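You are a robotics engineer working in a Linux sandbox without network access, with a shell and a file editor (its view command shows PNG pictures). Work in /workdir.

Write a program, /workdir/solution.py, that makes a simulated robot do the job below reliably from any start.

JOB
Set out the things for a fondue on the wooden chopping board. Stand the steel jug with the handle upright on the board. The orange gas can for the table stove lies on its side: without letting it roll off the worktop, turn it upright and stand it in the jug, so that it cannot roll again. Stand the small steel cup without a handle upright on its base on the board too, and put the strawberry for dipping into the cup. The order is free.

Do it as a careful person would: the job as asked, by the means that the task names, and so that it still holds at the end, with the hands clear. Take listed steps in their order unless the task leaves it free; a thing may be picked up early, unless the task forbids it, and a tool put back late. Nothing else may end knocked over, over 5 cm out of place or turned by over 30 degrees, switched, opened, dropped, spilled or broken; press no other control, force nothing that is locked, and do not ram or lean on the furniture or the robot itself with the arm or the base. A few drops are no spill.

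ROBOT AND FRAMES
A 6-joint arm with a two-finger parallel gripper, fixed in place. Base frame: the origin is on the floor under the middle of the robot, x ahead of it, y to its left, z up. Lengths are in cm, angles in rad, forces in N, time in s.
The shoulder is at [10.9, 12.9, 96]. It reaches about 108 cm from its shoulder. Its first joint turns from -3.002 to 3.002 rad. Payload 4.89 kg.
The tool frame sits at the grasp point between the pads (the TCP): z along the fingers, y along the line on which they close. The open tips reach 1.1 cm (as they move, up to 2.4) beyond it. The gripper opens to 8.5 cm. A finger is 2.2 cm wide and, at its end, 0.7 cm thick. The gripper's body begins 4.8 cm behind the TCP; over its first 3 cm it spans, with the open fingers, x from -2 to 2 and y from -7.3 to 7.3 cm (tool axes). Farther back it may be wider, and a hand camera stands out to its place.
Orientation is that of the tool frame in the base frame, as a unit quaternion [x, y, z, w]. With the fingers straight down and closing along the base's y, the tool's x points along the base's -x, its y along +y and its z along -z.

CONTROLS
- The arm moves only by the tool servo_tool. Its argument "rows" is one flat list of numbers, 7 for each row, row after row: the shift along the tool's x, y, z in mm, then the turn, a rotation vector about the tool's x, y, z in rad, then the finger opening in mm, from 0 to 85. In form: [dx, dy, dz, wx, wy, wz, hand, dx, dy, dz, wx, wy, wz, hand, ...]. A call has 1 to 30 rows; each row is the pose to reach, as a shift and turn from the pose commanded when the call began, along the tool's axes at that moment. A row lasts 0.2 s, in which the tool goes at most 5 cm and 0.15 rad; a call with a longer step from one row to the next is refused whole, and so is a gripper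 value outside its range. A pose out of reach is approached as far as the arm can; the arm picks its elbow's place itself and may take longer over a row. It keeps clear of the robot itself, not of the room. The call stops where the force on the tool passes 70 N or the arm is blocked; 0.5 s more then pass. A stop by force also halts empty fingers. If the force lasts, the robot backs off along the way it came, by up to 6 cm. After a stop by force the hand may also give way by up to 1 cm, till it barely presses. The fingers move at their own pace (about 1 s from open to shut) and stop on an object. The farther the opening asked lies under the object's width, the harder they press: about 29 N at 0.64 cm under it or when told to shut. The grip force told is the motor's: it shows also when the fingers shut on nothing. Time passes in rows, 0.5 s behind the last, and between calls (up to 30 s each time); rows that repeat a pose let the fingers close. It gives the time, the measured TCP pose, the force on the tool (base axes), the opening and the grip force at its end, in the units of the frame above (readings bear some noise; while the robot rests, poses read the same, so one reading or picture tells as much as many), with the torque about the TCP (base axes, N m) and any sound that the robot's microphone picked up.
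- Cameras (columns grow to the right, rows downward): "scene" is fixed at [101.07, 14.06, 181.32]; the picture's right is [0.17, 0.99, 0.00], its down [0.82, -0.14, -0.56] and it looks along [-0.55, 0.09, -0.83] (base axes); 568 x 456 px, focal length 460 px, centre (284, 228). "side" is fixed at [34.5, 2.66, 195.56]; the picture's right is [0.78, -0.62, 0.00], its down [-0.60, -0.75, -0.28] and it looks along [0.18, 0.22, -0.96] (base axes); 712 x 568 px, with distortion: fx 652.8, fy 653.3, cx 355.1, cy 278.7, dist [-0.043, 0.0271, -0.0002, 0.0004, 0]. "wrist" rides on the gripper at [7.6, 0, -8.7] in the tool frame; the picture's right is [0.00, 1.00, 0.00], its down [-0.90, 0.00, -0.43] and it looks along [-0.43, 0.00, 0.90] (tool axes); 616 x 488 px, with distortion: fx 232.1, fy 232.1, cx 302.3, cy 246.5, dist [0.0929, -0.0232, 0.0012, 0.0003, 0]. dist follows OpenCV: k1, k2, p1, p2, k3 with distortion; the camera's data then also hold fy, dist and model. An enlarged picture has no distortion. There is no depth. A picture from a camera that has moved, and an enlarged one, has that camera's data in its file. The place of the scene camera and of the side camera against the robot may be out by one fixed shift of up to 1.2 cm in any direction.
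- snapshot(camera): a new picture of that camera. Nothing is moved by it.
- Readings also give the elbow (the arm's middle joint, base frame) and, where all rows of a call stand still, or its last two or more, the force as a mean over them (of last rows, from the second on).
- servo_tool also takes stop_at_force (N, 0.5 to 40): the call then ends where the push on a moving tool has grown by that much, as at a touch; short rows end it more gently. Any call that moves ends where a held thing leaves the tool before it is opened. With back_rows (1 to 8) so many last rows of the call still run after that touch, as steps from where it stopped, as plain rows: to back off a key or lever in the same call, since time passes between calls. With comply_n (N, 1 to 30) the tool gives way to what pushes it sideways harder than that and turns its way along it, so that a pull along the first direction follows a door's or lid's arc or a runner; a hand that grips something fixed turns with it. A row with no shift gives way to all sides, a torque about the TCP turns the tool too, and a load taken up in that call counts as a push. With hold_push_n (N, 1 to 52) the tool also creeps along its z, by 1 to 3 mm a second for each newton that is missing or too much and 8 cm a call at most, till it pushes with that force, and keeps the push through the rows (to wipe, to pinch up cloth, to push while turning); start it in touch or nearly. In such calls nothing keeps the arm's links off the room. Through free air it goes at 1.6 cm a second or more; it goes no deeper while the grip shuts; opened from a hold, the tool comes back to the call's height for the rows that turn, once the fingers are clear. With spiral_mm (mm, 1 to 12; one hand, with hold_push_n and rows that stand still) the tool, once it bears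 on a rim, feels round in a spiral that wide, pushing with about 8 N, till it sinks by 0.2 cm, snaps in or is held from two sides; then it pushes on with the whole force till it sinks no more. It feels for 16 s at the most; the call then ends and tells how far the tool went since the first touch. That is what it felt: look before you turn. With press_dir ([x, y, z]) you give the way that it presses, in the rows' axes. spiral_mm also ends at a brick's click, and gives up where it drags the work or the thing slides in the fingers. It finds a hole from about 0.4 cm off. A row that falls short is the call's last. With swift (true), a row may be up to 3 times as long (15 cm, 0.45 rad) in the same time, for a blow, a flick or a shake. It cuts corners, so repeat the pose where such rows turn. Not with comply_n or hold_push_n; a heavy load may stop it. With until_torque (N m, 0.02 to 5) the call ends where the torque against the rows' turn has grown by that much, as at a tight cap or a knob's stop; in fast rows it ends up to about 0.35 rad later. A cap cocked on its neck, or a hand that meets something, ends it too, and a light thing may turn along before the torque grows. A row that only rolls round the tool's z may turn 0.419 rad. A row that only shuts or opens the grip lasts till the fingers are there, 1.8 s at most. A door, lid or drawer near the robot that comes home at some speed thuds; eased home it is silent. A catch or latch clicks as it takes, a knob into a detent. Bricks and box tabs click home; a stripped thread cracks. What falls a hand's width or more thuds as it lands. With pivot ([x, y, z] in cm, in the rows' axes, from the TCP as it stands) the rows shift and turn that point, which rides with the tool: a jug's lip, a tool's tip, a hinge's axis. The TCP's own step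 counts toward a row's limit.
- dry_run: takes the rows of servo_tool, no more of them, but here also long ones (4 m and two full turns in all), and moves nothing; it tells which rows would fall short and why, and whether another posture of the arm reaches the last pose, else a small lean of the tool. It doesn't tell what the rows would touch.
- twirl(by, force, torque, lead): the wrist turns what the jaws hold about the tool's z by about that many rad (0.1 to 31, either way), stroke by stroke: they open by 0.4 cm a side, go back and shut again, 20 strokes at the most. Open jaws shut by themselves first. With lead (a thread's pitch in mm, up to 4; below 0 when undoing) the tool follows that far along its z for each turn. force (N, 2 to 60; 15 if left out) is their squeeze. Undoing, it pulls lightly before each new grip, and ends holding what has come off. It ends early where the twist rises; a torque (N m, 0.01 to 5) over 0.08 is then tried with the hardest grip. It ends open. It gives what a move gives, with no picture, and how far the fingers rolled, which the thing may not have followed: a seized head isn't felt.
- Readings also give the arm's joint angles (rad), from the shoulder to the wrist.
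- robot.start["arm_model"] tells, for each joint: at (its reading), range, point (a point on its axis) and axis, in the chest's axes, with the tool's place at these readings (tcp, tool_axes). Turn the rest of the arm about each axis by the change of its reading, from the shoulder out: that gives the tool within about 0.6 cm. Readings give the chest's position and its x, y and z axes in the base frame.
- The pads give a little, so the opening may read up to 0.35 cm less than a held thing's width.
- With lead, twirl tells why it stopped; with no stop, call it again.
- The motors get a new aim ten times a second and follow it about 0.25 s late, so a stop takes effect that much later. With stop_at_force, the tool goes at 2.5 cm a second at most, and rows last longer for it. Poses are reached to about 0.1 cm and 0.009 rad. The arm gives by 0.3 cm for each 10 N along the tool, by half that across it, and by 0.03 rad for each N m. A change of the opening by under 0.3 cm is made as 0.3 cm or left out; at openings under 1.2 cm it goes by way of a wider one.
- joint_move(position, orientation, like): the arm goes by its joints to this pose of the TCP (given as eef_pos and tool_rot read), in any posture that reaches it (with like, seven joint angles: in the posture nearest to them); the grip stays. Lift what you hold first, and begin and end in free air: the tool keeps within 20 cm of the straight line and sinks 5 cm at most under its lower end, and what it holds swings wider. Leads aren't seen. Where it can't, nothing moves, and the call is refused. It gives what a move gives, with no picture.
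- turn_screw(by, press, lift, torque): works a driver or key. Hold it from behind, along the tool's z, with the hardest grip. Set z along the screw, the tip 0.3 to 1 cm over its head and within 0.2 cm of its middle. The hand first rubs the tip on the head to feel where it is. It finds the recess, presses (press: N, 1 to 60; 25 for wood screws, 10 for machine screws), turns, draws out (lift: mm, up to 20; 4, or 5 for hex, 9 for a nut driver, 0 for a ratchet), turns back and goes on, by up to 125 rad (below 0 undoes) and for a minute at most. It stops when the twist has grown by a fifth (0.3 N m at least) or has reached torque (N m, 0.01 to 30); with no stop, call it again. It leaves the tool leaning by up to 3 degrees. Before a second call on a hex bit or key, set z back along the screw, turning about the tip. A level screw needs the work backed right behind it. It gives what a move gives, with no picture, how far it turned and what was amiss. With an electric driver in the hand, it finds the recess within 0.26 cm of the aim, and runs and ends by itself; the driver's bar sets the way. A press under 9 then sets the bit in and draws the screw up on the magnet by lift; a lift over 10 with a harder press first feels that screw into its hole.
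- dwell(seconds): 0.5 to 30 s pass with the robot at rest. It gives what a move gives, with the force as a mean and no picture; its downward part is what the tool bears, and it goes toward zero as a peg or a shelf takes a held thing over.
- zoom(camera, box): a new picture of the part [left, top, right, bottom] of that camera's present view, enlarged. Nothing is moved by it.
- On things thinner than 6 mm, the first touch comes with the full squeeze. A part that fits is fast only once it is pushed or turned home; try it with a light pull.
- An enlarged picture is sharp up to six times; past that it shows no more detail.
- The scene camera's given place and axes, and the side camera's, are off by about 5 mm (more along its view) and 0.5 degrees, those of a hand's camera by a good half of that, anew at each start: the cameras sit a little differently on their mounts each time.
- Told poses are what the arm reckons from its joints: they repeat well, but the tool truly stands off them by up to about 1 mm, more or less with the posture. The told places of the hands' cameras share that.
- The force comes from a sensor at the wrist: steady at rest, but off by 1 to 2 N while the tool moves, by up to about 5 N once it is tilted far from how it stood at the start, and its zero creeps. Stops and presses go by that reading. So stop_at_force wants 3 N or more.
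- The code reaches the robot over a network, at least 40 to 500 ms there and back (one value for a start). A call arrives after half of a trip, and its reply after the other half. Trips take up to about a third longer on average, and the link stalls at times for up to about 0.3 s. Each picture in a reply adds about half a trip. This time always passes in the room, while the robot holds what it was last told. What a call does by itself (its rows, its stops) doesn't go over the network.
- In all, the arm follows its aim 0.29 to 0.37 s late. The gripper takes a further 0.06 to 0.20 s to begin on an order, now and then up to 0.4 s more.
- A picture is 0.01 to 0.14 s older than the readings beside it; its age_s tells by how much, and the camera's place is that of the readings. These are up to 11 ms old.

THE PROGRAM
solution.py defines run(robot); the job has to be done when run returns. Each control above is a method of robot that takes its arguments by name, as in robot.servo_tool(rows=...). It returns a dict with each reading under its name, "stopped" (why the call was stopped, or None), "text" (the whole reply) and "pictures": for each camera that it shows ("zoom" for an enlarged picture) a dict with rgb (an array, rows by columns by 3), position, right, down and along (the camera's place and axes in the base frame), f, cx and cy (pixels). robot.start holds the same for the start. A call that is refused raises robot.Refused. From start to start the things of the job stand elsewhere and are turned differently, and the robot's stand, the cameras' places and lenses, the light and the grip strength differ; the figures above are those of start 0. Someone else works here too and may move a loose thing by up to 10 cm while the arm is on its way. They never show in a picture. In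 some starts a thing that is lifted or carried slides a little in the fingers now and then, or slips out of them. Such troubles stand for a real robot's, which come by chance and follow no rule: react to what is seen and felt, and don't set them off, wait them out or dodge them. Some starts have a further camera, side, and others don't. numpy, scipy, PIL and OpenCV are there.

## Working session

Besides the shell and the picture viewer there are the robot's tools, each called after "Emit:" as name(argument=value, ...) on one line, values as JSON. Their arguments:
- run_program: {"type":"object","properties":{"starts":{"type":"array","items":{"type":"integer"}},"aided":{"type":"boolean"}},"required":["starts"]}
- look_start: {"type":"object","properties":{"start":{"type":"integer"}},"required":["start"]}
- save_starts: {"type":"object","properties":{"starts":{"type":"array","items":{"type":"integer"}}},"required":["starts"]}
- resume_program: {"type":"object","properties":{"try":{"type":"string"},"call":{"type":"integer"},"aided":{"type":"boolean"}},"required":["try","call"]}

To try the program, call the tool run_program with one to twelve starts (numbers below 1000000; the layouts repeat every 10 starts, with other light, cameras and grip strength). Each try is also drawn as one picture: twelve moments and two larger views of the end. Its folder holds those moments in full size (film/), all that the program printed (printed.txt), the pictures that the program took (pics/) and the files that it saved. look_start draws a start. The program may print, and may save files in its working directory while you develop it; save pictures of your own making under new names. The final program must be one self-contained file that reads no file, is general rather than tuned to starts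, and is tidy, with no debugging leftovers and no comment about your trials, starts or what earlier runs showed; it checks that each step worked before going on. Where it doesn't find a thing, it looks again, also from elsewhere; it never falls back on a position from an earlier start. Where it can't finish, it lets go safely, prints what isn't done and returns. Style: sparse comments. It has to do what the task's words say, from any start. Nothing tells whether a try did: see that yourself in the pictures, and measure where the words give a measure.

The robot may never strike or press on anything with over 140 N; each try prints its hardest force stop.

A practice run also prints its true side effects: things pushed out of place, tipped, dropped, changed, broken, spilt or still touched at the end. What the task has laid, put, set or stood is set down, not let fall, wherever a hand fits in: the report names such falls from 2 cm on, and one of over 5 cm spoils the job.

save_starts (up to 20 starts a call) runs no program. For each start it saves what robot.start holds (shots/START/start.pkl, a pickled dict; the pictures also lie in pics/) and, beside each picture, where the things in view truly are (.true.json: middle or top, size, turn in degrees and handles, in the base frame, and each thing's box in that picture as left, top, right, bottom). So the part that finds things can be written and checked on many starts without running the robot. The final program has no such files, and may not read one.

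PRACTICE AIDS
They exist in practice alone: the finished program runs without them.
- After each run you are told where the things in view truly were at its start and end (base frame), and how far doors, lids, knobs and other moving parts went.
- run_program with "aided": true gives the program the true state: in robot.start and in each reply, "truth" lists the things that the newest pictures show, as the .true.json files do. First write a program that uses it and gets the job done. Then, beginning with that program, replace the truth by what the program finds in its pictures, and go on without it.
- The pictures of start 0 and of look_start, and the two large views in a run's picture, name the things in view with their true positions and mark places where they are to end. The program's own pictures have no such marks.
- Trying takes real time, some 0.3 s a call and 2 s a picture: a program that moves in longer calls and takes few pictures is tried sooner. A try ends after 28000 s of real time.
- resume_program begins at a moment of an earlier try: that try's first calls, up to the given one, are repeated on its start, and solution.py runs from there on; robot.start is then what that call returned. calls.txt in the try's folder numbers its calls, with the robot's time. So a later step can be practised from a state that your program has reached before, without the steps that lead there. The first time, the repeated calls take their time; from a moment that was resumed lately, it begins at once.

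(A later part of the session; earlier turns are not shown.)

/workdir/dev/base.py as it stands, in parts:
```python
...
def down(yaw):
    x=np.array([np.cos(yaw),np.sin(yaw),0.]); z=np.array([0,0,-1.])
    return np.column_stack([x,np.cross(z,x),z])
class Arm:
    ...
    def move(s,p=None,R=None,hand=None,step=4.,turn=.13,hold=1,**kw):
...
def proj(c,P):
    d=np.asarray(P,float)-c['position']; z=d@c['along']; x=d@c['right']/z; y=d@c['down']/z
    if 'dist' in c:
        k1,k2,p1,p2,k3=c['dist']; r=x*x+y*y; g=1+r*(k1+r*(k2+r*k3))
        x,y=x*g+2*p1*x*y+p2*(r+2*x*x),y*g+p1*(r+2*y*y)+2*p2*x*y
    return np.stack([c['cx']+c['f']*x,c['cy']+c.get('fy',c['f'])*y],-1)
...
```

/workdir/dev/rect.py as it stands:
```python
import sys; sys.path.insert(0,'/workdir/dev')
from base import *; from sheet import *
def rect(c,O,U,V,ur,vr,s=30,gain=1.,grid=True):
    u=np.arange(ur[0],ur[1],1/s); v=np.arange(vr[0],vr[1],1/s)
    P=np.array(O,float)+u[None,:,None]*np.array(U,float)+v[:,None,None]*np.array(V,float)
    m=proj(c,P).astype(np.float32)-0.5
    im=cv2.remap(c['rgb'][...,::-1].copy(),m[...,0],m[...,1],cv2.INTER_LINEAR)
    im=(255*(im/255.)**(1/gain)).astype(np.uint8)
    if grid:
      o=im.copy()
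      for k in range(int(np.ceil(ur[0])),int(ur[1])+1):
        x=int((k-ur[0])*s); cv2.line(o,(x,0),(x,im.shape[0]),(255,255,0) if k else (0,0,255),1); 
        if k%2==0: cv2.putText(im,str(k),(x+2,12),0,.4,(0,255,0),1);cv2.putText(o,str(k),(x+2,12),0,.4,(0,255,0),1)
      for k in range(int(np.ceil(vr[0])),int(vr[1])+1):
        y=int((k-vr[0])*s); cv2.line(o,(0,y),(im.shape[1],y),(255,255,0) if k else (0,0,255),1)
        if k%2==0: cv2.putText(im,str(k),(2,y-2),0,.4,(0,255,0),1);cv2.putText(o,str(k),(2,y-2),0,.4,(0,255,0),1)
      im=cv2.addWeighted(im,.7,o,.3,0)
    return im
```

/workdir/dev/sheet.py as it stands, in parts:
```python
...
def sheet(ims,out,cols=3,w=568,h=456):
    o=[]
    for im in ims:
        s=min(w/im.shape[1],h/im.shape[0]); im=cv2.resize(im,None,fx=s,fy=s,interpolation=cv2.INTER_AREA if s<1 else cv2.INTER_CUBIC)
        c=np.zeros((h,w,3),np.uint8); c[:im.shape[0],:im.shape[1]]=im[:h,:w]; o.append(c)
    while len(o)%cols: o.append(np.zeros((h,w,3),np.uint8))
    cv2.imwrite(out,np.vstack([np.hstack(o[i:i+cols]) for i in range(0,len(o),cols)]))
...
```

Emit:
run_program(starts=[4], aided=true)

```text
start 4: the program ran to its end; ended at 35 s after 22 calls; force stops 0; side effects: none; picture: runs/008_start4/film.png
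truly, at the start (base frame, cm): steel jug middle [71.6, 21.6, 96.5], turned 141.0 degrees; chopping board top [33.0, 36.4, 92.9], turned -33.0 degrees; butane cartridge middle [52.9, 54.6, 93.7], turned 45.0 degrees; jug top [73.2, 20.3, 90.9], turned 141.0 degrees; steel cup middle [66.4, 8.6, 94.4], turned 126.0 degrees; strawberry middle [50.1, -2.8, 91.5], turned -125.0 degrees; chopping board middle [33.0, 36.4, 91.7], turned -33.0 degrees; sesame oil bottle middle [69.3, 49.5, 102.0], turned -106.0 degrees
truly, at the end (base frame, cm): steel jug middle [71.6, 21.6, 96.5], turned 141.0 degrees; chopping board top [33.0, 36.4, 92.9], turned -33.0 degrees; butane cartridge middle [52.9, 54.6, 93.7], turned 45.0 degrees; jug top [73.2, 20.3, 90.9], turned 141.0 degrees; steel cup middle [66.4, 8.6, 94.4], turned 126.0 degrees; strawberry middle [50.1, -2.8, 91.5], turned -125.0 degrees; sea salt canister middle [92.0, 29.7, 96.5], turned -106.0 degrees; top island spatula drawer middle [60.1, 21.9, 69.4], slid to 0.0 (shut 0.0, open 61.0); sesame oil bottle middle [69.3, 49.5, 102.0], turned -106.0 degrees; soy sauce bottle middle [80.0, 47.3, 100.5], turned -100.0 degrees; chopping board middle [33.0, 36.4, 91.7], turned -33.0 degrees
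truly, parts that move: top island spatula drawer slides from 0 (shut) to 610 (open) mm: 0 at the start, 0 to 0 on the way, 0 at the end
31.7 1.43:3.51/3.23/0.0
28.5 1.65:0.05/2.85/0.1 1.71:-0.07/2.85/0.0 2.01:-0.01/2.85/0.1 2.23:0.11/2.85/0.1 2.44:0.00/2.85/0.0 2.55:-0.15/2.85/0.0 2.85:-0.15/2.85/0.1 2.95:-0.02/2.85/0.0 3.21:0.07/2.85/0.1 3.37:1.61/2.85/0.0 3.57:2.67/2.82/0.1
```

```bash
cd /workdir; cat > dev/e4.py <<'EOF'
def run(robot):
    a=Arm(robot)
    def az(p): return np.arctan2(p[1],p[0]-6)
    def truth(n):
        tr=robot.snapshot(camera='wrist')['truth']
        return ([t for t in (tr['things'] if isinstance(tr,dict) else tr) if t['name']==n]+[T[n]])[0]
    tr=robot.start['truth']; T={t['name']:t for t in (tr['things'] if isinstance(tr,dict) else tr)}
    S=np.array(T['strawberry']['centre']); y=np.radians(T['strawberry']['yaw'])
    yaw=min((y+np.pi/2,y-np.pi/2),key=lambda w:abs((w-az(S))%(2*np.pi)-np.pi)); R=down(yaw+0.3)
    a.move(np.r_[S[:2],120],R,hand=50); a.move(np.r_[S[:2],98]); a.move(np.r_[S[:2],97]); S=np.array(truth('strawberry')['centre'])
    a.move(np.r_[S[:2],97]); a.move(np.r_[S[:2],90.5+2.35+1.0],stop_at_force=8)
    for w in np.arange(29.2,26,-.15):
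        a.move(hand=w+3.5,hold=0); a.move(hand=w,hold=1); f=[a.o['gripper_force']]
        for k in range(3): f.append(robot.dwell(seconds=.5)['gripper_force'])
        if np.mean(f)>.3: break
    print('%.2f'%w,f)
    K=np.array(T['steel cup']['centre'])
    a.move(np.r_[a.p[:2],104],step=2); a.move(np.r_[K[:2],104],step=2); K=np.array(truth('steel cup')['centre']); print(np.round(truth('strawberry')['centre']-a.p,1))
    a.move(np.r_[K[:2],104]); a.move(np.r_[K[:2],100.65-2.85],step=.3,stop_at_force=3); print('depth',round(100.65-a.p[2],2),bool(a.o['stopped']),a.o['opening'],a.o['gripper_force'])
    a.move(hand=w+3.2,hold=3); print('open',a.o['opening'],a.o['gripper_force'],a.o['mean force'],truth('strawberry')['centre'])
    a.move(hand=w-6,hold=0); a.move(a.p+[0,0,10])
EOF
cat dev/base.py dev/e4.py > solution.py
```

```text
(no output)
```

Emit:
run_program(starts=[4,1,3], aided=true)

```text
start 4: the program ran to its end; ended at 46 s after 36 calls; force stops 0; side effects: none; picture: runs/009_start4/film.png
truly, at the start (base frame, cm): steel jug middle [71.6, 21.6, 96.5], turned 141.0 degrees; chopping board top [33.0, 36.4, 92.9], turned -33.0 degrees; butane cartridge middle [52.9, 54.6, 93.7], turned 45.0 degrees; jug top [73.2, 20.3, 90.9], turned 141.0 degrees; steel cup middle [66.4, 8.6, 94.4], turned 126.0 degrees; strawberry middle [50.1, -2.8, 91.5], turned -125.0 degrees; chopping board middle [33.0, 36.4, 91.7], turned -33.0 degrees; sesame oil bottle middle [69.3, 49.5, 102.0], turned -106.0 degrees
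truly, at the end (base frame, cm): steel jug middle [71.6, 21.6, 96.5], turned 141.0 degrees; chopping board top [33.0, 36.4, 92.9], turned -33.0 degrees; butane cartridge middle [52.9, 54.6, 93.7], turned 45.0 degrees; jug top [73.2, 20.3, 90.9], turned 141.0 degrees; steel cup middle [66.4, 8.6, 94.4], turned 126.0 degrees; strawberry middle [66.4, 8.6, 91.9], turned -110.0 degrees; sea salt canister middle [92.0, 29.7, 96.5], turned -106.0 degrees; top island spatula drawer middle [60.1, 21.9, 69.4], slid to 0.0 (shut 0.0, open 61.0); sesame oil bottle middle [69.3, 49.5, 102.0], turned -106.0 degrees; soy sauce bottle middle [80.0, 47.3, 100.5], turned -100.0 degrees
truly, parts that move: top island spatula drawer slides from 0 (shut) to 610 (open) mm: 0 at the start, 0 to 0 on the way, 0 at the end
28.75 [0.9, 1.0, 1.0, 0.9]
[-0.1 -0.  -2.2]
depth 2.86 False 2.85 0.6
open 3.2 0.1 [0.23, -0.3, 0.08] [66.4, 8.6, 91.9]

start 1: the program ran to its end; ended at 49 s after 36 calls; force stops 0; side effects: none; picture: runs/009_start1/film.png
truly, at the start (base frame, cm): steel jug middle [83.1, 21.7, 96.5], turned 45.0 degrees; chopping board top [39.7, 31.2, 92.9], turned -38.0 degrees; butane cartridge middle [61.0, 46.5, 93.7], turned 45.0 degrees; jug top [81.7, 20.2, 90.9], turned 45.0 degrees; steel cup middle [67.2, 10.4, 94.4], turned 33.0 degrees; strawberry middle [83.8, 2.6, 91.5], turned -90.0 degrees
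truly, at the end (base frame, cm): steel jug middle [83.1, 21.7, 96.5], turned 45.0 degrees; chopping board top [39.7, 31.2, 92.9], turned -38.0 degrees; butane cartridge middle [61.0, 46.5, 93.7], turned 45.0 degrees; jug top [81.7, 20.2, 90.9], turned 45.0 degrees; steel cup middle [67.2, 10.4, 94.4], turned 33.0 degrees; strawberry middle [66.9, 10.5, 91.9], turned -90.0 degrees; sesame oil bottle middle [77.4, 41.4, 102.0], turned -106.0 degrees; sea salt canister middle [100.0, 21.6, 96.5], turned -106.0 degrees; soy sauce bottle middle [88.0, 39.3, 100.5], turned -100.0 degrees; chopping board middle [39.7, 31.2, 91.7], turned -38.0 degrees; top island spatula drawer middle [63.6, 18.4, 69.4], slid to 0.0 (shut 0.0, open 61.0)
truly, parts that move: top island spatula drawer slides from 0 (shut) to 610 (open) mm: 0 at the start, 0 to 0 on the way, 0 at the end
28.75 [0.2, 0.5, 0.3, 0.8]
[ 0.1 -0.  -2.3]
depth 2.83 False 2.88 0.5
open 3.19 0.0 [1.08, -0.68, -0.86] [66.9, 10.5, 91.9]

start 3: the program ran to its end; ended at 50 s after 36 calls; force stops 0; side effects: none; picture: runs/009_start3/film.png
truly, at the start (base frame, cm): steel jug middle [73.8, 30.3, 96.5], turned -144.0 degrees; chopping board top [31.1, 35.9, 92.9], turned -43.0 degrees; butane cartridge middle [51.3, 46.1, 93.7], turned 45.0 degrees; jug top [75.5, 31.6, 90.9], turned -144.0 degrees; steel cup middle [83.3, 20.3, 94.4], turned 148.0 degrees; strawberry middle [57.7, 5.8, 91.5], turned 125.0 degrees
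truly, at the end (base frame, cm): steel jug middle [73.8, 30.3, 96.5], turned -144.0 degrees; chopping board top [31.1, 35.9, 92.9], turned -43.0 degrees; butane cartridge middle [51.3, 46.1, 93.7], turned 45.0 degrees; jug top [75.5, 31.6, 90.9], turned -144.0 degrees; steel cup middle [83.2, 20.3, 94.4], turned 148.0 degrees; strawberry middle [83.3, 20.6, 91.9], turned 118.0 degrees; sea salt canister middle [94.1, 34.6, 96.5], turned -106.0 degrees; soy sauce bottle middle [82.1, 52.3, 100.5], turned -100.0 degrees; sesame oil bottle middle [71.5, 54.4, 102.0], turned -106.0 degrees
truly, parts that move: top island spatula drawer slides from 0 (shut) to 610 (open) mm: 0 at the start, 0 to 0 on the way, 0 at the end
28.75 [0.3, 0.3, 0.3, 0.4]
[ 0.   0.  -2.4]
depth 2.88 False 2.83 0.9
open 3.2 0.2 [0.47, -0.08, 0.84] [83.3, 20.6, 91.9]
```

```bash
cd /workdir; grep -h -E '(jug|cup)_(lift|carry) steel (jug|cup)' runs/007_start2[024]/log.txt | cut -c1-80 | head -8; cat > dev/data.py <<'EOF'
import pickle,glob,numpy as np
def things(tr):
    tr=tr or []
    out={}
    for t in (tr['things'] if isinstance(tr,dict) else tr):
        if 'centre' in t or t['name'] not in out: out[t['name']]=t
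    return out
def load(s,run='007'):
    L=pickle.load(open(f'/workdir/runs/{run}_start{s}/log.pkl','rb')); T={}
    for e in L:
        for n,t in things(e['truth']).items():
            if n not in T or ('centre' in t and 'centre' not in T[n]): T[n]=t
    return L,T
def pos(t):
    c=np.array(t.get('centre',t.get('top')),float)
    if t['name']=='steel jug':
        y=np.radians(t['yaw']); c-=2.05*np.array([np.cos(y),np.sin(y),0])
    return c
EOF
python3 - <<'EOF'
import sys; sys.path.insert(0,'/workdir/dev')
from rect import *; from data import *
seen={}
for s in range(20,30):
    L,T=load(s); o=[]
    for n,t in T.items(): seen[n]=t['size']
    C=pos(T['butane cartridge']); a=np.array([.707,-.707,0])
    for name,P in (('can',C-7.5*a),('board',pos(T['chopping board'])),('berry',pos(T['strawberry'])),('oil',pos(T['sesame oil bottle'])+[0,0,2] if 'sesame oil bottle' in T else C)):
        v=[]
        for e in L[:6]:
            u=proj(e['pic'],P).astype(int)
            if 2<u[0]<614 and 2<u[1]<270:
                px=np.median(e['pic']['rgb'][u[1]-1:u[1]+2,u[0]-1:u[0]+2].reshape(-1,3),0).astype(np.uint8); v.append(cv2.cvtColor(px[None,None],cv2.COLOR_RGB2HSV_FULL)[0,0]*[360/256,1,1])
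        if v: v=np.array(v); o.append('%s H%d-%d S%d-%d V%d-%d'%(name,*np.c_[v.min(0),v.max(0)].ravel()))
    print(s,' | '.join(o))
print(seen)
L,T=load(26)
sheet([e['pic']['rgb'][...,::-1].copy() for e in L[:6]]+[L[i]['pic']['rgb'][...,::-1].copy() for i in (7,9,11)],'v/a.png',3,560,440)
EOF
```

```text
    jug_lift steel jug ((70.7, 29.7, 106.1), 45.0, 4) rel [ 4.4  4.3 -6.1]
    jug_carry steel jug ((35.1, 36.3, 105.9), 45.0, 4) rel [ 4.4  4.4 -6.2]
    cup_lift steel cup ((76.4, 8.4, 99.3), 56.0, 0) rel [ 0.  -0.  -3.5]
    cup_carry steel cup ((46.8, 25.7, 99.3), 56.0, 0) rel [ 0.1  0.  -3.4]
    jug_lift steel jug ((58.6, 46.6, 106.1), 80.0, 3) rel [ 1.1  6.2 -6.2]
    jug_carry steel jug ((25.9, 43.1, 106.1), 80.0, 3) rel [ 1.   6.2 -6.2]
    cup_lift steel cup ((70.1, 20.8, 99.3), 79.0, 0) rel [ 0.   0.1 -3.5]
    cup_carry steel cup ((35.9, 29.3, 99.5), 79.0, 0) rel [ 0.   0.1 -3.5]
20 can H26-33 S159-205 V249-255 | board H35-39 S142-165 V232-255 | berry H0-4 S174-197 V237-255 | oil H28-29 S236-241 V159-169Traceback (most recent call last):
  File "<stdin>", line 6, in <module>
KeyError: 'size'
```

View /workdir/v/a.png

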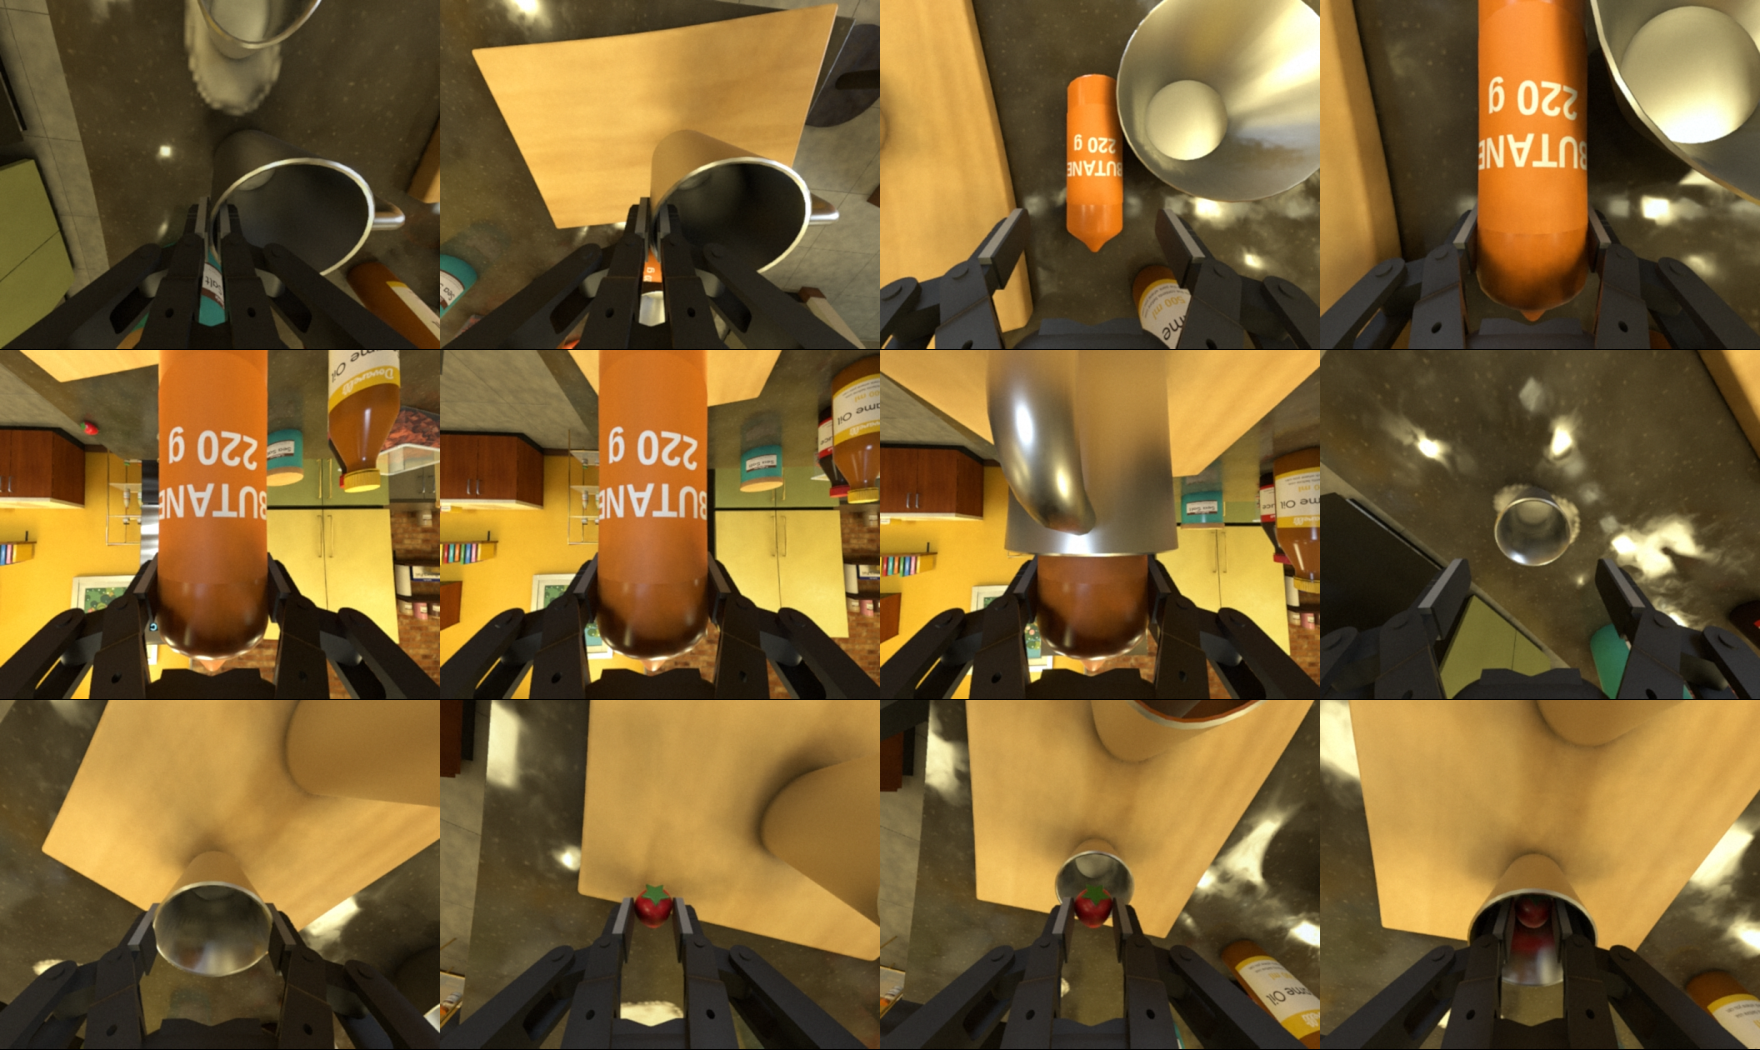

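```bash
cd /workdir; python3 - <<'EOF'
import sys; sys.path.insert(0,'/workdir/dev')
from rect import *; from data import *
seen={}
for s in range(20,30):
    L,T=load(s); o=[]
    for n,t in T.items(): seen[n]=t.get('size')
    C=pos(T['butane cartridge']); a=np.array([.707,-.707,0])
    for name,P in (('can',C-7.5*a),('board',pos(T['chopping board'])),('berry',pos(T['strawberry'])),('oil',pos(T['sesame oil bottle'])+[0,0,2] if 'sesame oil bottle' in T else C)):
        v=[]
        for e in L[:6]:
            u=proj(e['pic'],P).astype(int)
            if 2<u[0]<614 and 2<u[1]<270:
                px=np.median(e['pic']['rgb'][u[1]-1:u[1]+2,u[0]-1:u[0]+2].reshape(-1,3),0).astype(np.uint8); v.append(cv2.cvtColor(px[None,None],cv2.COLOR_RGB2HSV_FULL)[0,0]*[360/256,1,1])
        if v: v=np.array(v); o.append('%s H%d-%d S%d-%d V%d-%d'%(name,*np.c_[v.min(0),v.max(0)].ravel()))
    print(s,' | '.join(o))
print(seen)
L,T=load(26)
sheet([e['pic']['rgb'][...,::-1].copy() for e in L[:6]]+[L[i]['pic']['rgb'][...,::-1].copy() for i in (7,9,11)],'v/b.png',3,500,400)
EOF
```

```text
20 can H26-33 S159-205 V249-255 | board H35-39 S142-165 V232-255 | berry H0-4 S174-197 V237-255 | oil H28-29 S236-241 V159-169
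21 can H28-30 S150-202 V230-255 | board H36-39 S133-163 V225-251 | berry H1-11 S195-214 V179-228 | oil H28-29 S238-247 V130-168
22 can H28-30 S196-211 V253-255 | board H35-37 S164-176 V220-255 | berry H2-5 S188-211 V235-255 | oil H29-29 S241-241 V146-146
23 can H26-28 S207-233 V223-253 | board H35-36 S167-175 V195-231 | berry H4-5 S196-207 V214-237 | oil H28-28 S247-247 V131-131
24 can H26-28 S199-227 V224-252 | board H36-37 S163-168 V210-232 | berry H0-7 S192-226 V169-233 | oil H28-29 S234-242 V119-143
25 can H28-33 S144-178 V253-255 | board H35-39 S136-158 V246-255 | berry H0-1 S209-222 V211-247 | oil H26-28 S233-248 V148-170
26 can H26-29 S201-221 V253-255 | board H35-37 S165-173 V237-255 | berry H0-12 S173-219 V190-250
27 can H26-30 S177-219 V228-255 | board H33-37 S157-170 V218-255 | berry H2-4 S195-204 V235-253 | oil H26-28 S243-245 V134-152
28 can H26-29 S202-225 V253-255 | board H35-35 S163-168 V236-253 | berry H0-2 S198-205 V239-247 | oil H28-28 S233-242 V127-166
29 can H28-33 S167-187 V254-255 | board H35-50 S126-159 V245-255 | berry H5-5 S170-188 V255-255
{'steel jug': [13.7, 9.6, 12.0], 'chopping board': [45.0, 30.0, 2.5], 'butane cartridge': [6.4, 18.5, 6.4], 'jug': [5.7, 5.7], 'steel cup': [7.2, 7.2, 7.8], 'strawberry': [2.8, 3.4, 2.8], 'sesame oil bottle': [6.4, 6.4, 23.0], 'soy sauce bottle': [6.4, 6.4, 20.0], 'sea salt canister': [12.4, 12.4, 12.0], 'steel mixing bowl': [20.0, 19.5, 7.7], 'top island spatula drawer': None, 'sealed kimchi box': [20.8, 14.8, 9.4], 'corn starch box': [12.0, 6.0, 10.0]}
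```

View /workdir/v/b.png

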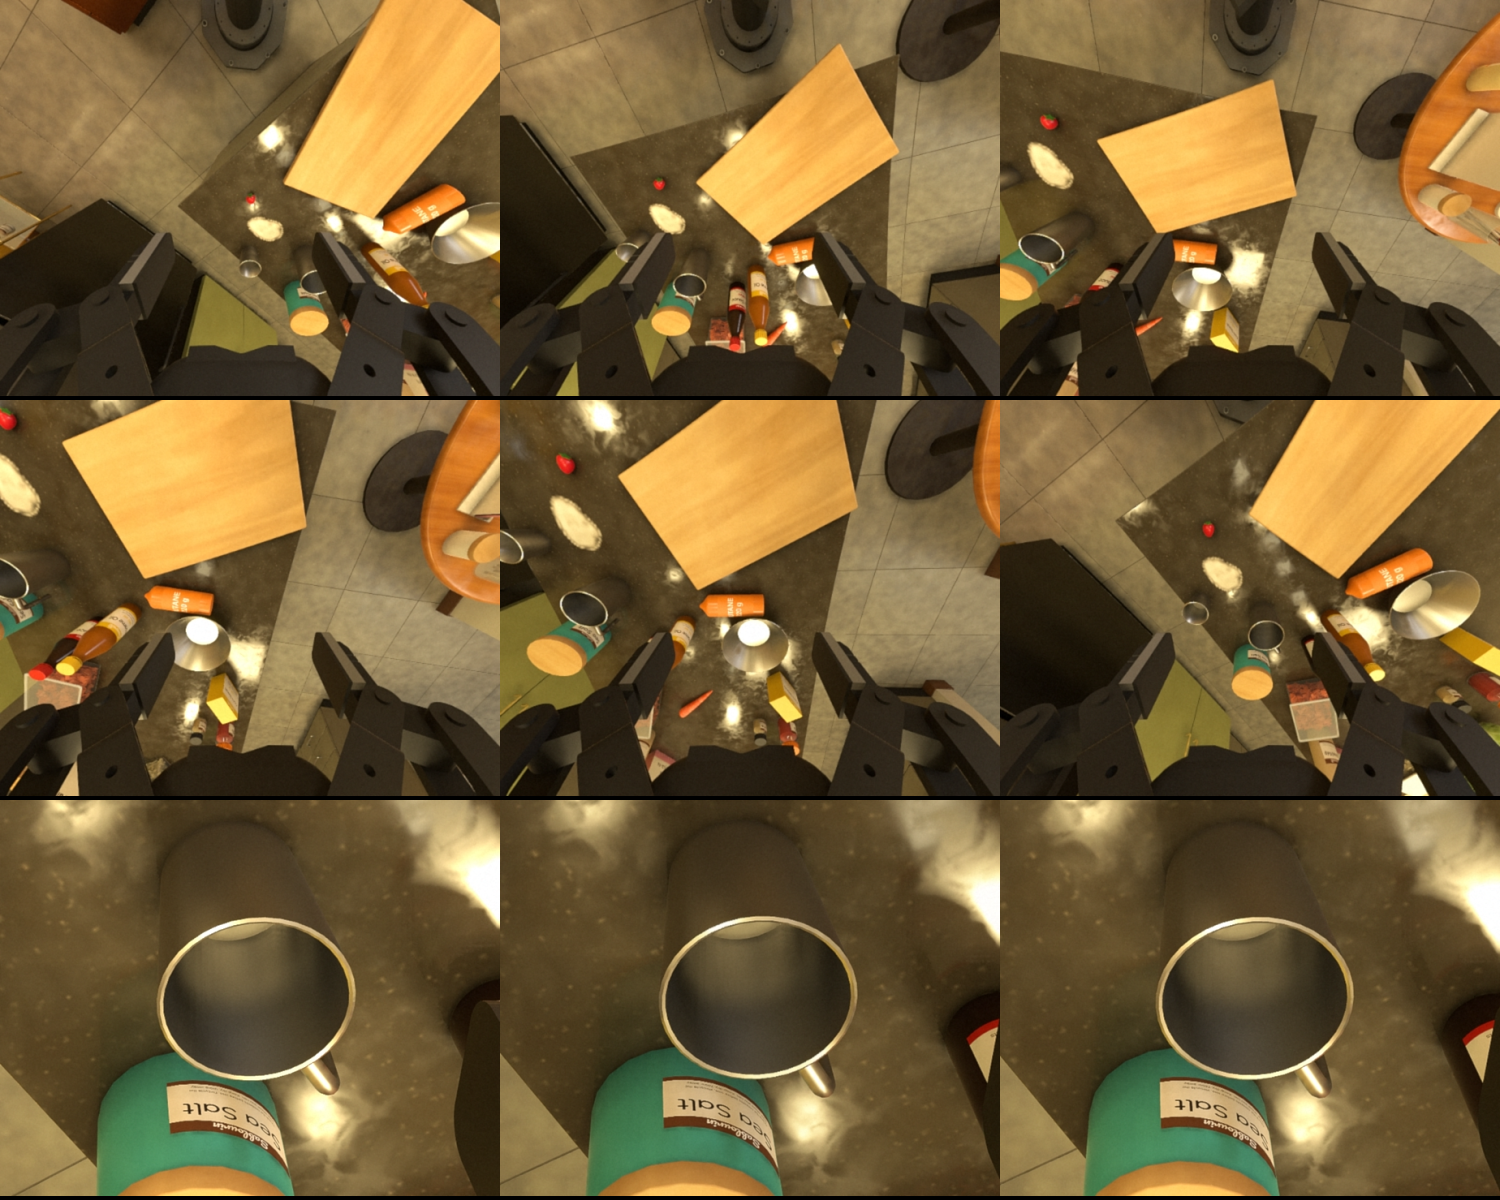

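```bash
mkdir -p /workdir/src && cd /workdir && cat > src/a_head.py <<'EOF'
"""Sets out the fondue things on the chopping board: jug, gas can in it, cup, strawberry in it.

Lengths are in cm, angles in rad. A pose is (x, y, z, yaw, tilt): the jaws close along a level
line, the hand camera looks towards yaw, and a positive tilt swings the fingers that way too.
"""
from dataclasses import dataclass
from functools import cached_property

import cv2
import numpy as np
from scipy.optimize import least_squares
from scipy.signal import fftconvolve
from scipy.spatial.transform import Rotation

UP = np.array([0.0, 0.0, 1.0])
TAU = 2 * np.pi


@dataclass(frozen=True)
class Shape:
    rim: float
    foot: float
    height: float


JUG = Shape(rim=4.65, foot=4.3, height=12.0)
CUP = Shape(rim=3.47, foot=2.8, height=7.8)
BOWL = Shape(rim=9.75, foot=5.0, height=7.7)
RIM_BEAD = 0.15
HANDLE_REACH = 8.9
BOARD_LENGTH, BOARD_WIDTH, BOARD_THICKNESS = 45.0, 30.0, 2.5
CAN_RADIUS, CAN_LENGTH, CAN_SHOULDER = 3.2, 18.5, 15.3
BERRY_RADIUS = 1.4


def unit(v):
    return np.asarray(v, float) / np.linalg.norm(v)


def heading(angle):
    angle = np.asarray(angle, float)
    return np.stack([np.cos(angle), np.sin(angle), np.zeros_like(angle)], -1)


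def bearing(v):
    return float(np.arctan2(v[1], v[0]))


def wrap(angle):
    return (angle + np.pi) % TAU - np.pi


def apart(a, b):
    return float(np.hypot(a[0] - b[0], a[1] - b[1]))


def at_height(point, z):
    return np.array([point[0], point[1], z], float)


def turns(count):
    return np.arange(count) * TAU / count


def tool_axes(yaw, tilt):
    ahead = heading(yaw)
    z = ahead * np.sin(tilt) - UP * np.cos(tilt)
    x = -ahead * np.cos(tilt) - UP * np.sin(tilt)
    return np.column_stack([x, np.cross(z, x), z])


def fingertip(opening):
    """How far the tips reach beyond the TCP."""
    return float(np.interp(opening, [0.0, 3.0, 5.0, 6.4, 8.5], [2.4, 2.35, 2.1, 1.8, 1.1]))


def finger_balls(opening):
    """Balls (x, y, z, radius) that fill the fingers and the palm, in the tool frame."""
    half, tip = opening / 2, fingertip(opening)
    one = [(x, half + 0.4, tip - d, 0.45) for x in (-0.7, 0, 0.7) for d in (0.4, 1.2, 2.0, 2.8)]
    one += [(x, half + 0.7, tip - d, 0.6) for x in (-0.3, 0.3) for d in (1.4, 2.4, 3.4)]
    one += [(x, half + 0.7, tip - 4.7, 0.9) for x in (-1.0, 1.0)]
    for k in np.linspace(0, 1, 5):
        one.append((0, (half + 2.3) * (1 - k) + 6.1 * k, tip - 4.9 - 4.8 * k, 0.85))
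    for k in (0.33, 0.67):
        one += [(x, (half + 0.7) * (1 - k) + 1.3 * k, (tip - 4.7) * (1 - k) - 8 * k, 1.0) for x in (-1, 1)]
    one = np.array(one + [(0, 1.6, -7.0, 2.3)])
    return np.vstack([one, one * [1, -1, 1, 1]])


def hand_balls(opening):
    body = [(0, 0, z, 4.0) for z in (-11.0, -13.5, -16.0, -19.0)]
    camera = [(7.9, 0, -9.4, 2.3), (5.0, 0, -11.0, 1.3), (-4.3, 0, -9.5, 2.2)]
    return np.vstack([finger_balls(opening), body, camera])


def placed(balls, position, axes):
    return np.column_stack([position + balls[:, :3] @ axes.T, balls[:, 3]])

EOF
cat > src/b_view.py <<'EOF'

# ---------------------------------------------------------------- pictures

class View:
    """A picture with its camera model. Balls in `blockers` hide what lies behind them."""

    def __init__(self, picture, shift=0.0, blockers=None):
        self.rgb = np.asarray(picture["rgb"])
        self.position = np.asarray(picture["position"], float) + shift
        self.axes = np.column_stack([unit(picture[k]) for k in ("right", "down", "along")])
        self.focal = np.array([picture["f"], picture.get("fy", picture["f"])], float)
        self.centre = np.array([picture["cx"], picture["cy"]], float) - 0.5
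        dist = picture.get("dist")
        self.dist = np.zeros(5) if dist is None else np.asarray(dist, float)
        self.blockers = blockers

    def distort(self, x, y):
        k1, k2, p1, p2, k3 = self.dist
        r = x * x + y * y
        gain = 1 + r * (k1 + r * (k2 + r * k3))
        return (x * gain + 2 * p1 * x * y + p2 * (r + 2 * x * x),
                y * gain + 2 * p2 * x * y + p1 * (r + 2 * y * y))

    def project(self, points):
        local = (np.asarray(points, float) - self.position) @ self.axes
        depth = np.maximum(local[..., 2], 1e-3)
        x, y = local[..., 0] / depth, local[..., 1] / depth
        inside = x * x + y * y < 3.2
        x, y = self.distort(np.where(inside, x, 0), np.where(inside, y, 0))
        return np.where(inside[..., None], np.stack([x, y], -1) * self.focal + self.centre, -99.0)

    def rays(self, pixels):
        wanted = (np.asarray(pixels, float) - self.centre) / self.focal
        xy = wanted.copy()
        for _ in range(8):
            xy += wanted - np.stack(self.distort(xy[..., 0], xy[..., 1]), -1)
        rays = np.concatenate([xy, np.ones_like(xy[..., :1])], -1) @ self.axes.T
        return rays / np.linalg.norm(rays, axis=-1, keepdims=True)

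    def on_plane(self, pixels, z):
        rays = self.rays(pixels)
        return self.position + rays * ((z - self.position[2]) / rays[..., 2:])

    def sample(self, image, points):
        """Values of `image` at a 2D array of points, and whether each is in sight."""
        pixels = self.project(points).astype(np.float32)
        values = cv2.remap(image, pixels, None, cv2.INTER_LINEAR, borderMode=cv2.BORDER_REPLICATE)
        return values, cv2.remap(self.clear, pixels, None, cv2.INTER_NEAREST) > 0

    @cached_property
    def clear(self):
        rows, columns = self.rgb.shape[:2]
        mask = np.ones((rows // 4, columns // 4), np.uint8)
        if self.blockers is not None:
            rays = self.rays(np.stack(np.meshgrid(*(np.arange(n) * 4 + 1.5 for n in mask.shape[::-1])), -1))
            offsets = self.blockers[:, :3] - self.position
            reach = np.linalg.norm(offsets, axis=1)
            limit = np.sqrt(np.maximum(reach ** 2 - (self.blockers[:, 3] + 0.15) ** 2, 0))
            mask[(rays @ offsets.T > limit).any(-1)] = 0
            mask = cv2.morphologyEx(mask, cv2.MORPH_OPEN, np.ones((5, 5), np.uint8))
        mask = cv2.resize(mask, (columns, rows), interpolation=cv2.INTER_NEAREST)
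        mask[[0, 1, -2, -1], :] = mask[:, [0, 1, -2, -1]] = 0
        return mask

    @cached_property
    def smooth(self):
        return cv2.GaussianBlur(self.rgb.astype(np.float32), (0, 0), 0.7)

    @cached_property
    def light(self):
        return np.log(self.smooth.mean(-1) + 25)

    @cached_property
    def hsv(self):
        hue, saturation, value = np.moveaxis(cv2.cvtColor(self.smooth / 255, cv2.COLOR_RGB2HSV), -1, 0)
        return np.where(hue > 300, hue - 360, hue), saturation, value

    def colour(self, low, high, saturation, value):
        h, s, v = self.hsv
        return ((h > low) & (h < high) & (s > saturation) & (v > value)).astype(np.float32)

    @cached_property
    def wood(self):
        return self.colour(31, 64, 0.36, 0.6) * (self.hsv[1] < 0.76)

    @cached_property
    def red(self):
        return self.colour(-20, 14, 0.55, 0.25)

    @cached_property
    def green(self):
        return self.colour(68, 140, 0.45, 0.2)

    @cached_property
    def yellow(self):
        return self.colour(42, 64, 0.55, 0.6)

    @cached_property
    def teal(self):
        return self.colour(120, 200, 0.3, 0.12)

    @cached_property
    def orange(self):
        """Near 1 on the can, near 0 on the board, the worktop and steel."""
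        red, green, _ = np.moveaxis(self.smooth, -1, 0)
        return np.clip(((red - green) / (red + 20) - 0.21) / 0.09, 0, 1) * self.colour(13, 38, 0.42, 0.3)

    @cached_property
    def bright_orange(self):
        lit = self.orange * np.clip((self.hsv[2] - 0.6) / 0.15, 0, 1)
        return cv2.morphologyEx(lit, cv2.MORPH_CLOSE, np.ones((5, 5), np.uint8))


class Map:
    """A square seen from above, in which several views vote for where a thing is."""

    def __init__(self, centre, half, step=0.25):
        self.step = step
        ticks = np.arange(-half, half + step / 2, step)
        self.points = np.stack(np.meshgrid(centre[0] + ticks, centre[1] + ticks, [0.0]), -1)[:, :, 0]

    def offsets(self, half):
        count = int(np.ceil(half / self.step))
        ticks = np.arange(-count, count + 1) * self.step
        return ticks[None, :] + 1j * ticks[:, None]

    def blend(self, views, z, feature, doubt=0.5):
        total, count = 0.0, doubt
        for view in views:
            if feature == "edges":
                image, seen = view.sample(view.light, self.points + z * UP)
                slope = cv2.Scharr(image, -1, 1, 0, scale=1 / 32) + 1j * cv2.Scharr(image, -1, 0, 1, scale=1 / 32)
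                image = slope ** 2 / (np.abs(slope) ** 2 + (0.14 * self.step) ** 2)
            else:
                image, seen = view.sample(getattr(view, feature), self.points + z * UP)
            total, count = total + image * seen, count + seen
        return total / count

    def match(self, image, inside, outside=None):
        kernel = inside / np.abs(inside).sum() - (0 if outside is None else outside / outside.sum())
        return fftconvolve(image, kernel[::-1, ::-1], mode="same").real

    def rings(self, views, z, radius):
        d = self.offsets(radius + 1)
        kernel = np.exp(-((np.abs(d) - radius) / 0.3) ** 2 - 2j * np.angle(d))
        return self.match(self.blend(views, z, "edges"), kernel)

    def discs(self, views, z, feature, radius):
        d = np.abs(self.offsets(radius + 2.2))
        return self.match(self.blend(views, z, feature), d < radius, (d > radius + 0.9) & (d < radius + 2.2))

    def peak(self, scores, z):
        index = np.unravel_index(np.argmax(scores), scores.shape)
        return float(scores[index]), self.points[index] + z * UP

EOF
cat > dev/t1.py <<'EOF'
import sys,time; sys.path.insert(0,'/workdir/dev')
from data import *; from sheet import sheet
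exec(open('/workdir/src/a_head.py').read()+open('/workdir/src/b_view.py').read())
def V(e,shift=0.): return View(e['pic'],shift,placed(finger_balls(e['open']),e['p'],e['R']))
EOF
cat > dev/t2.py <<'EOF'
exec(open('/workdir/dev/t1.py').read())
ims=[]
for s in range(20,30):
    L,T=load(s); vs=[V(e) for e in L[:6]]; t0=time.time()
    M=Map((55,30),60); o=[]
    def rep(n,sc,z,tr):
        v,p=M.peak(sc,z); sc=sc.copy(); sc[np.linalg.norm(M.points[...,:2]-p[:2],axis=-1)<4]=0
        o.append('%s %.2f/%.2f e%s'%(n,v,sc.max(),'%.1f'%apart(p,pos(T[tr])) if tr in T else '?'))
    rep('jug',M.rings(vs,102.35,4.65),0,'steel jug'); rep('cup',M.rings(vs,98.15,3.47),0,'steel cup'); rep('bowl',M.rings(vs,98.1,9.75),0,'steel mixing bowl')
    rep('berry',M.discs(vs,91.8,'red',1.3),0,'strawberry'); rep('oil',M.discs(vs,112.6,'yellow',1.5),0,'sesame oil bottle'); rep('soy',M.discs(vs,109.6,'red',1.5),0,'soy sauce bottle'); rep('salt',M.discs(vs,102.3,'wood',6.0),0,'sea salt canister')
    print(s,' | '.join(o),'%.1fs'%(time.time()-t0))
    if s in (25,29):
        ims+=[(vs[4].rgb[...,::-1]*(0.5+0.5*vs[4].clear[...,None])+(1-vs[4].clear[...,None])*[60,0,0]).clip(0,255).astype(np.uint8)]
        ims+=[(np.dstack([M.blend(vs,93,'wood'),M.blend(vs,93.7,'bright_orange'),M.blend(vs,93.7,'orange')])*255).astype(np.uint8)]
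        ims+=[(np.dstack([np.abs(M.blend(vs,102.35,'edges')),np.abs(M.blend(vs,98.15,'edges')),0*M.points[...,0]])*400).clip(0,255).astype(np.uint8)]
sheet(ims,'/workdir/v/a.png',3,520,481)
EOF
python3 dev/t2.py
```

```text
20 jug 0.74/0.28 e0.4 | cup 0.60/0.36 e0.3 | bowl 0.52/0.19 e0.2 | berry 0.90/0.28 e0.2 | oil 0.46/0.43 e42.7 | soy 0.71/0.31 e1.2 | salt 0.84/0.40 e0.6 2.2s
21 jug 0.69/0.25 e0.1 | cup 0.63/0.27 e0.1 | bowl 0.51/0.22 e? | berry 0.78/0.22 e0.5 | oil 0.32/0.27 e25.6 | soy 0.79/0.29 e0.3 | salt 0.78/0.33 e0.2 1.7s
22 jug 0.76/0.27 e0.1 | cup 0.60/0.34 e0.6 | bowl 0.55/0.20 e0.3 | berry 0.89/0.21 e0.2 | oil 0.53/0.44 e39.3 | soy 0.72/0.32 e1.2 | salt 0.85/0.38 e0.4 1.7s
23 jug 0.71/0.28 e0.2 | cup 0.53/0.33 e0.2 | bowl 0.54/0.16 e? | berry 0.90/0.28 e0.5 | oil 0.41/0.29 e31.8 | soy 0.76/0.17 e0.7 | salt 0.89/0.41 e0.2 1.6s
24 jug 0.62/0.29 e1.0 | cup 0.45/0.29 e1.0 | bowl 0.47/0.18 e0.7 | berry 0.79/0.29 e0.8 | oil 0.66/0.34 e0.6 | soy 0.70/0.28 e0.5 | salt 0.87/0.47 e1.3 1.7s
25 jug 0.73/0.29 e0.8 | cup 0.50/0.33 e0.6 | bowl 0.55/0.18 e? | berry 0.83/0.28 e0.5 | oil 0.55/0.49 e39.6 | soy 0.71/0.27 e1.5 | salt 0.81/0.34 e0.7 1.5s
26 jug 0.62/0.26 e0.7 | cup 0.45/0.27 e1.1 | bowl 0.51/0.17 e0.4 | berry 0.80/0.27 e0.6 | oil 0.55/0.37 e2.1 | soy 0.64/0.28 e0.6 | salt 0.77/0.39 e0.6 1.8s
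27 jug 0.63/0.27 e0.5 | cup 0.66/0.30 e0.2 | bowl 0.51/0.18 e? | berry 0.85/0.30 e0.3 | oil 0.54/0.50 e49.5 | soy 0.52/0.25 e1.2 | salt 0.87/0.43 e0.7 1.6s
28 jug 0.64/0.27 e0.4 | cup 0.62/0.33 e0.6 | bowl 0.56/0.19 e0.7 | berry 0.87/0.21 e0.8 | oil 0.41/0.25 e0.4 | soy 0.64/0.32 e0.4 | salt 0.87/0.32 e0.2 1.6s
29 jug 0.70/0.27 e0.5 | cup 0.67/0.32 e0.4 | bowl 0.59/0.18 e0.3 | berry 0.80/0.31 e1.0 | oil 0.45/0.40 e18.5 | soy 0.51/0.27 e0.7 | salt 0.65/0.37 e0.9 1.7s
```

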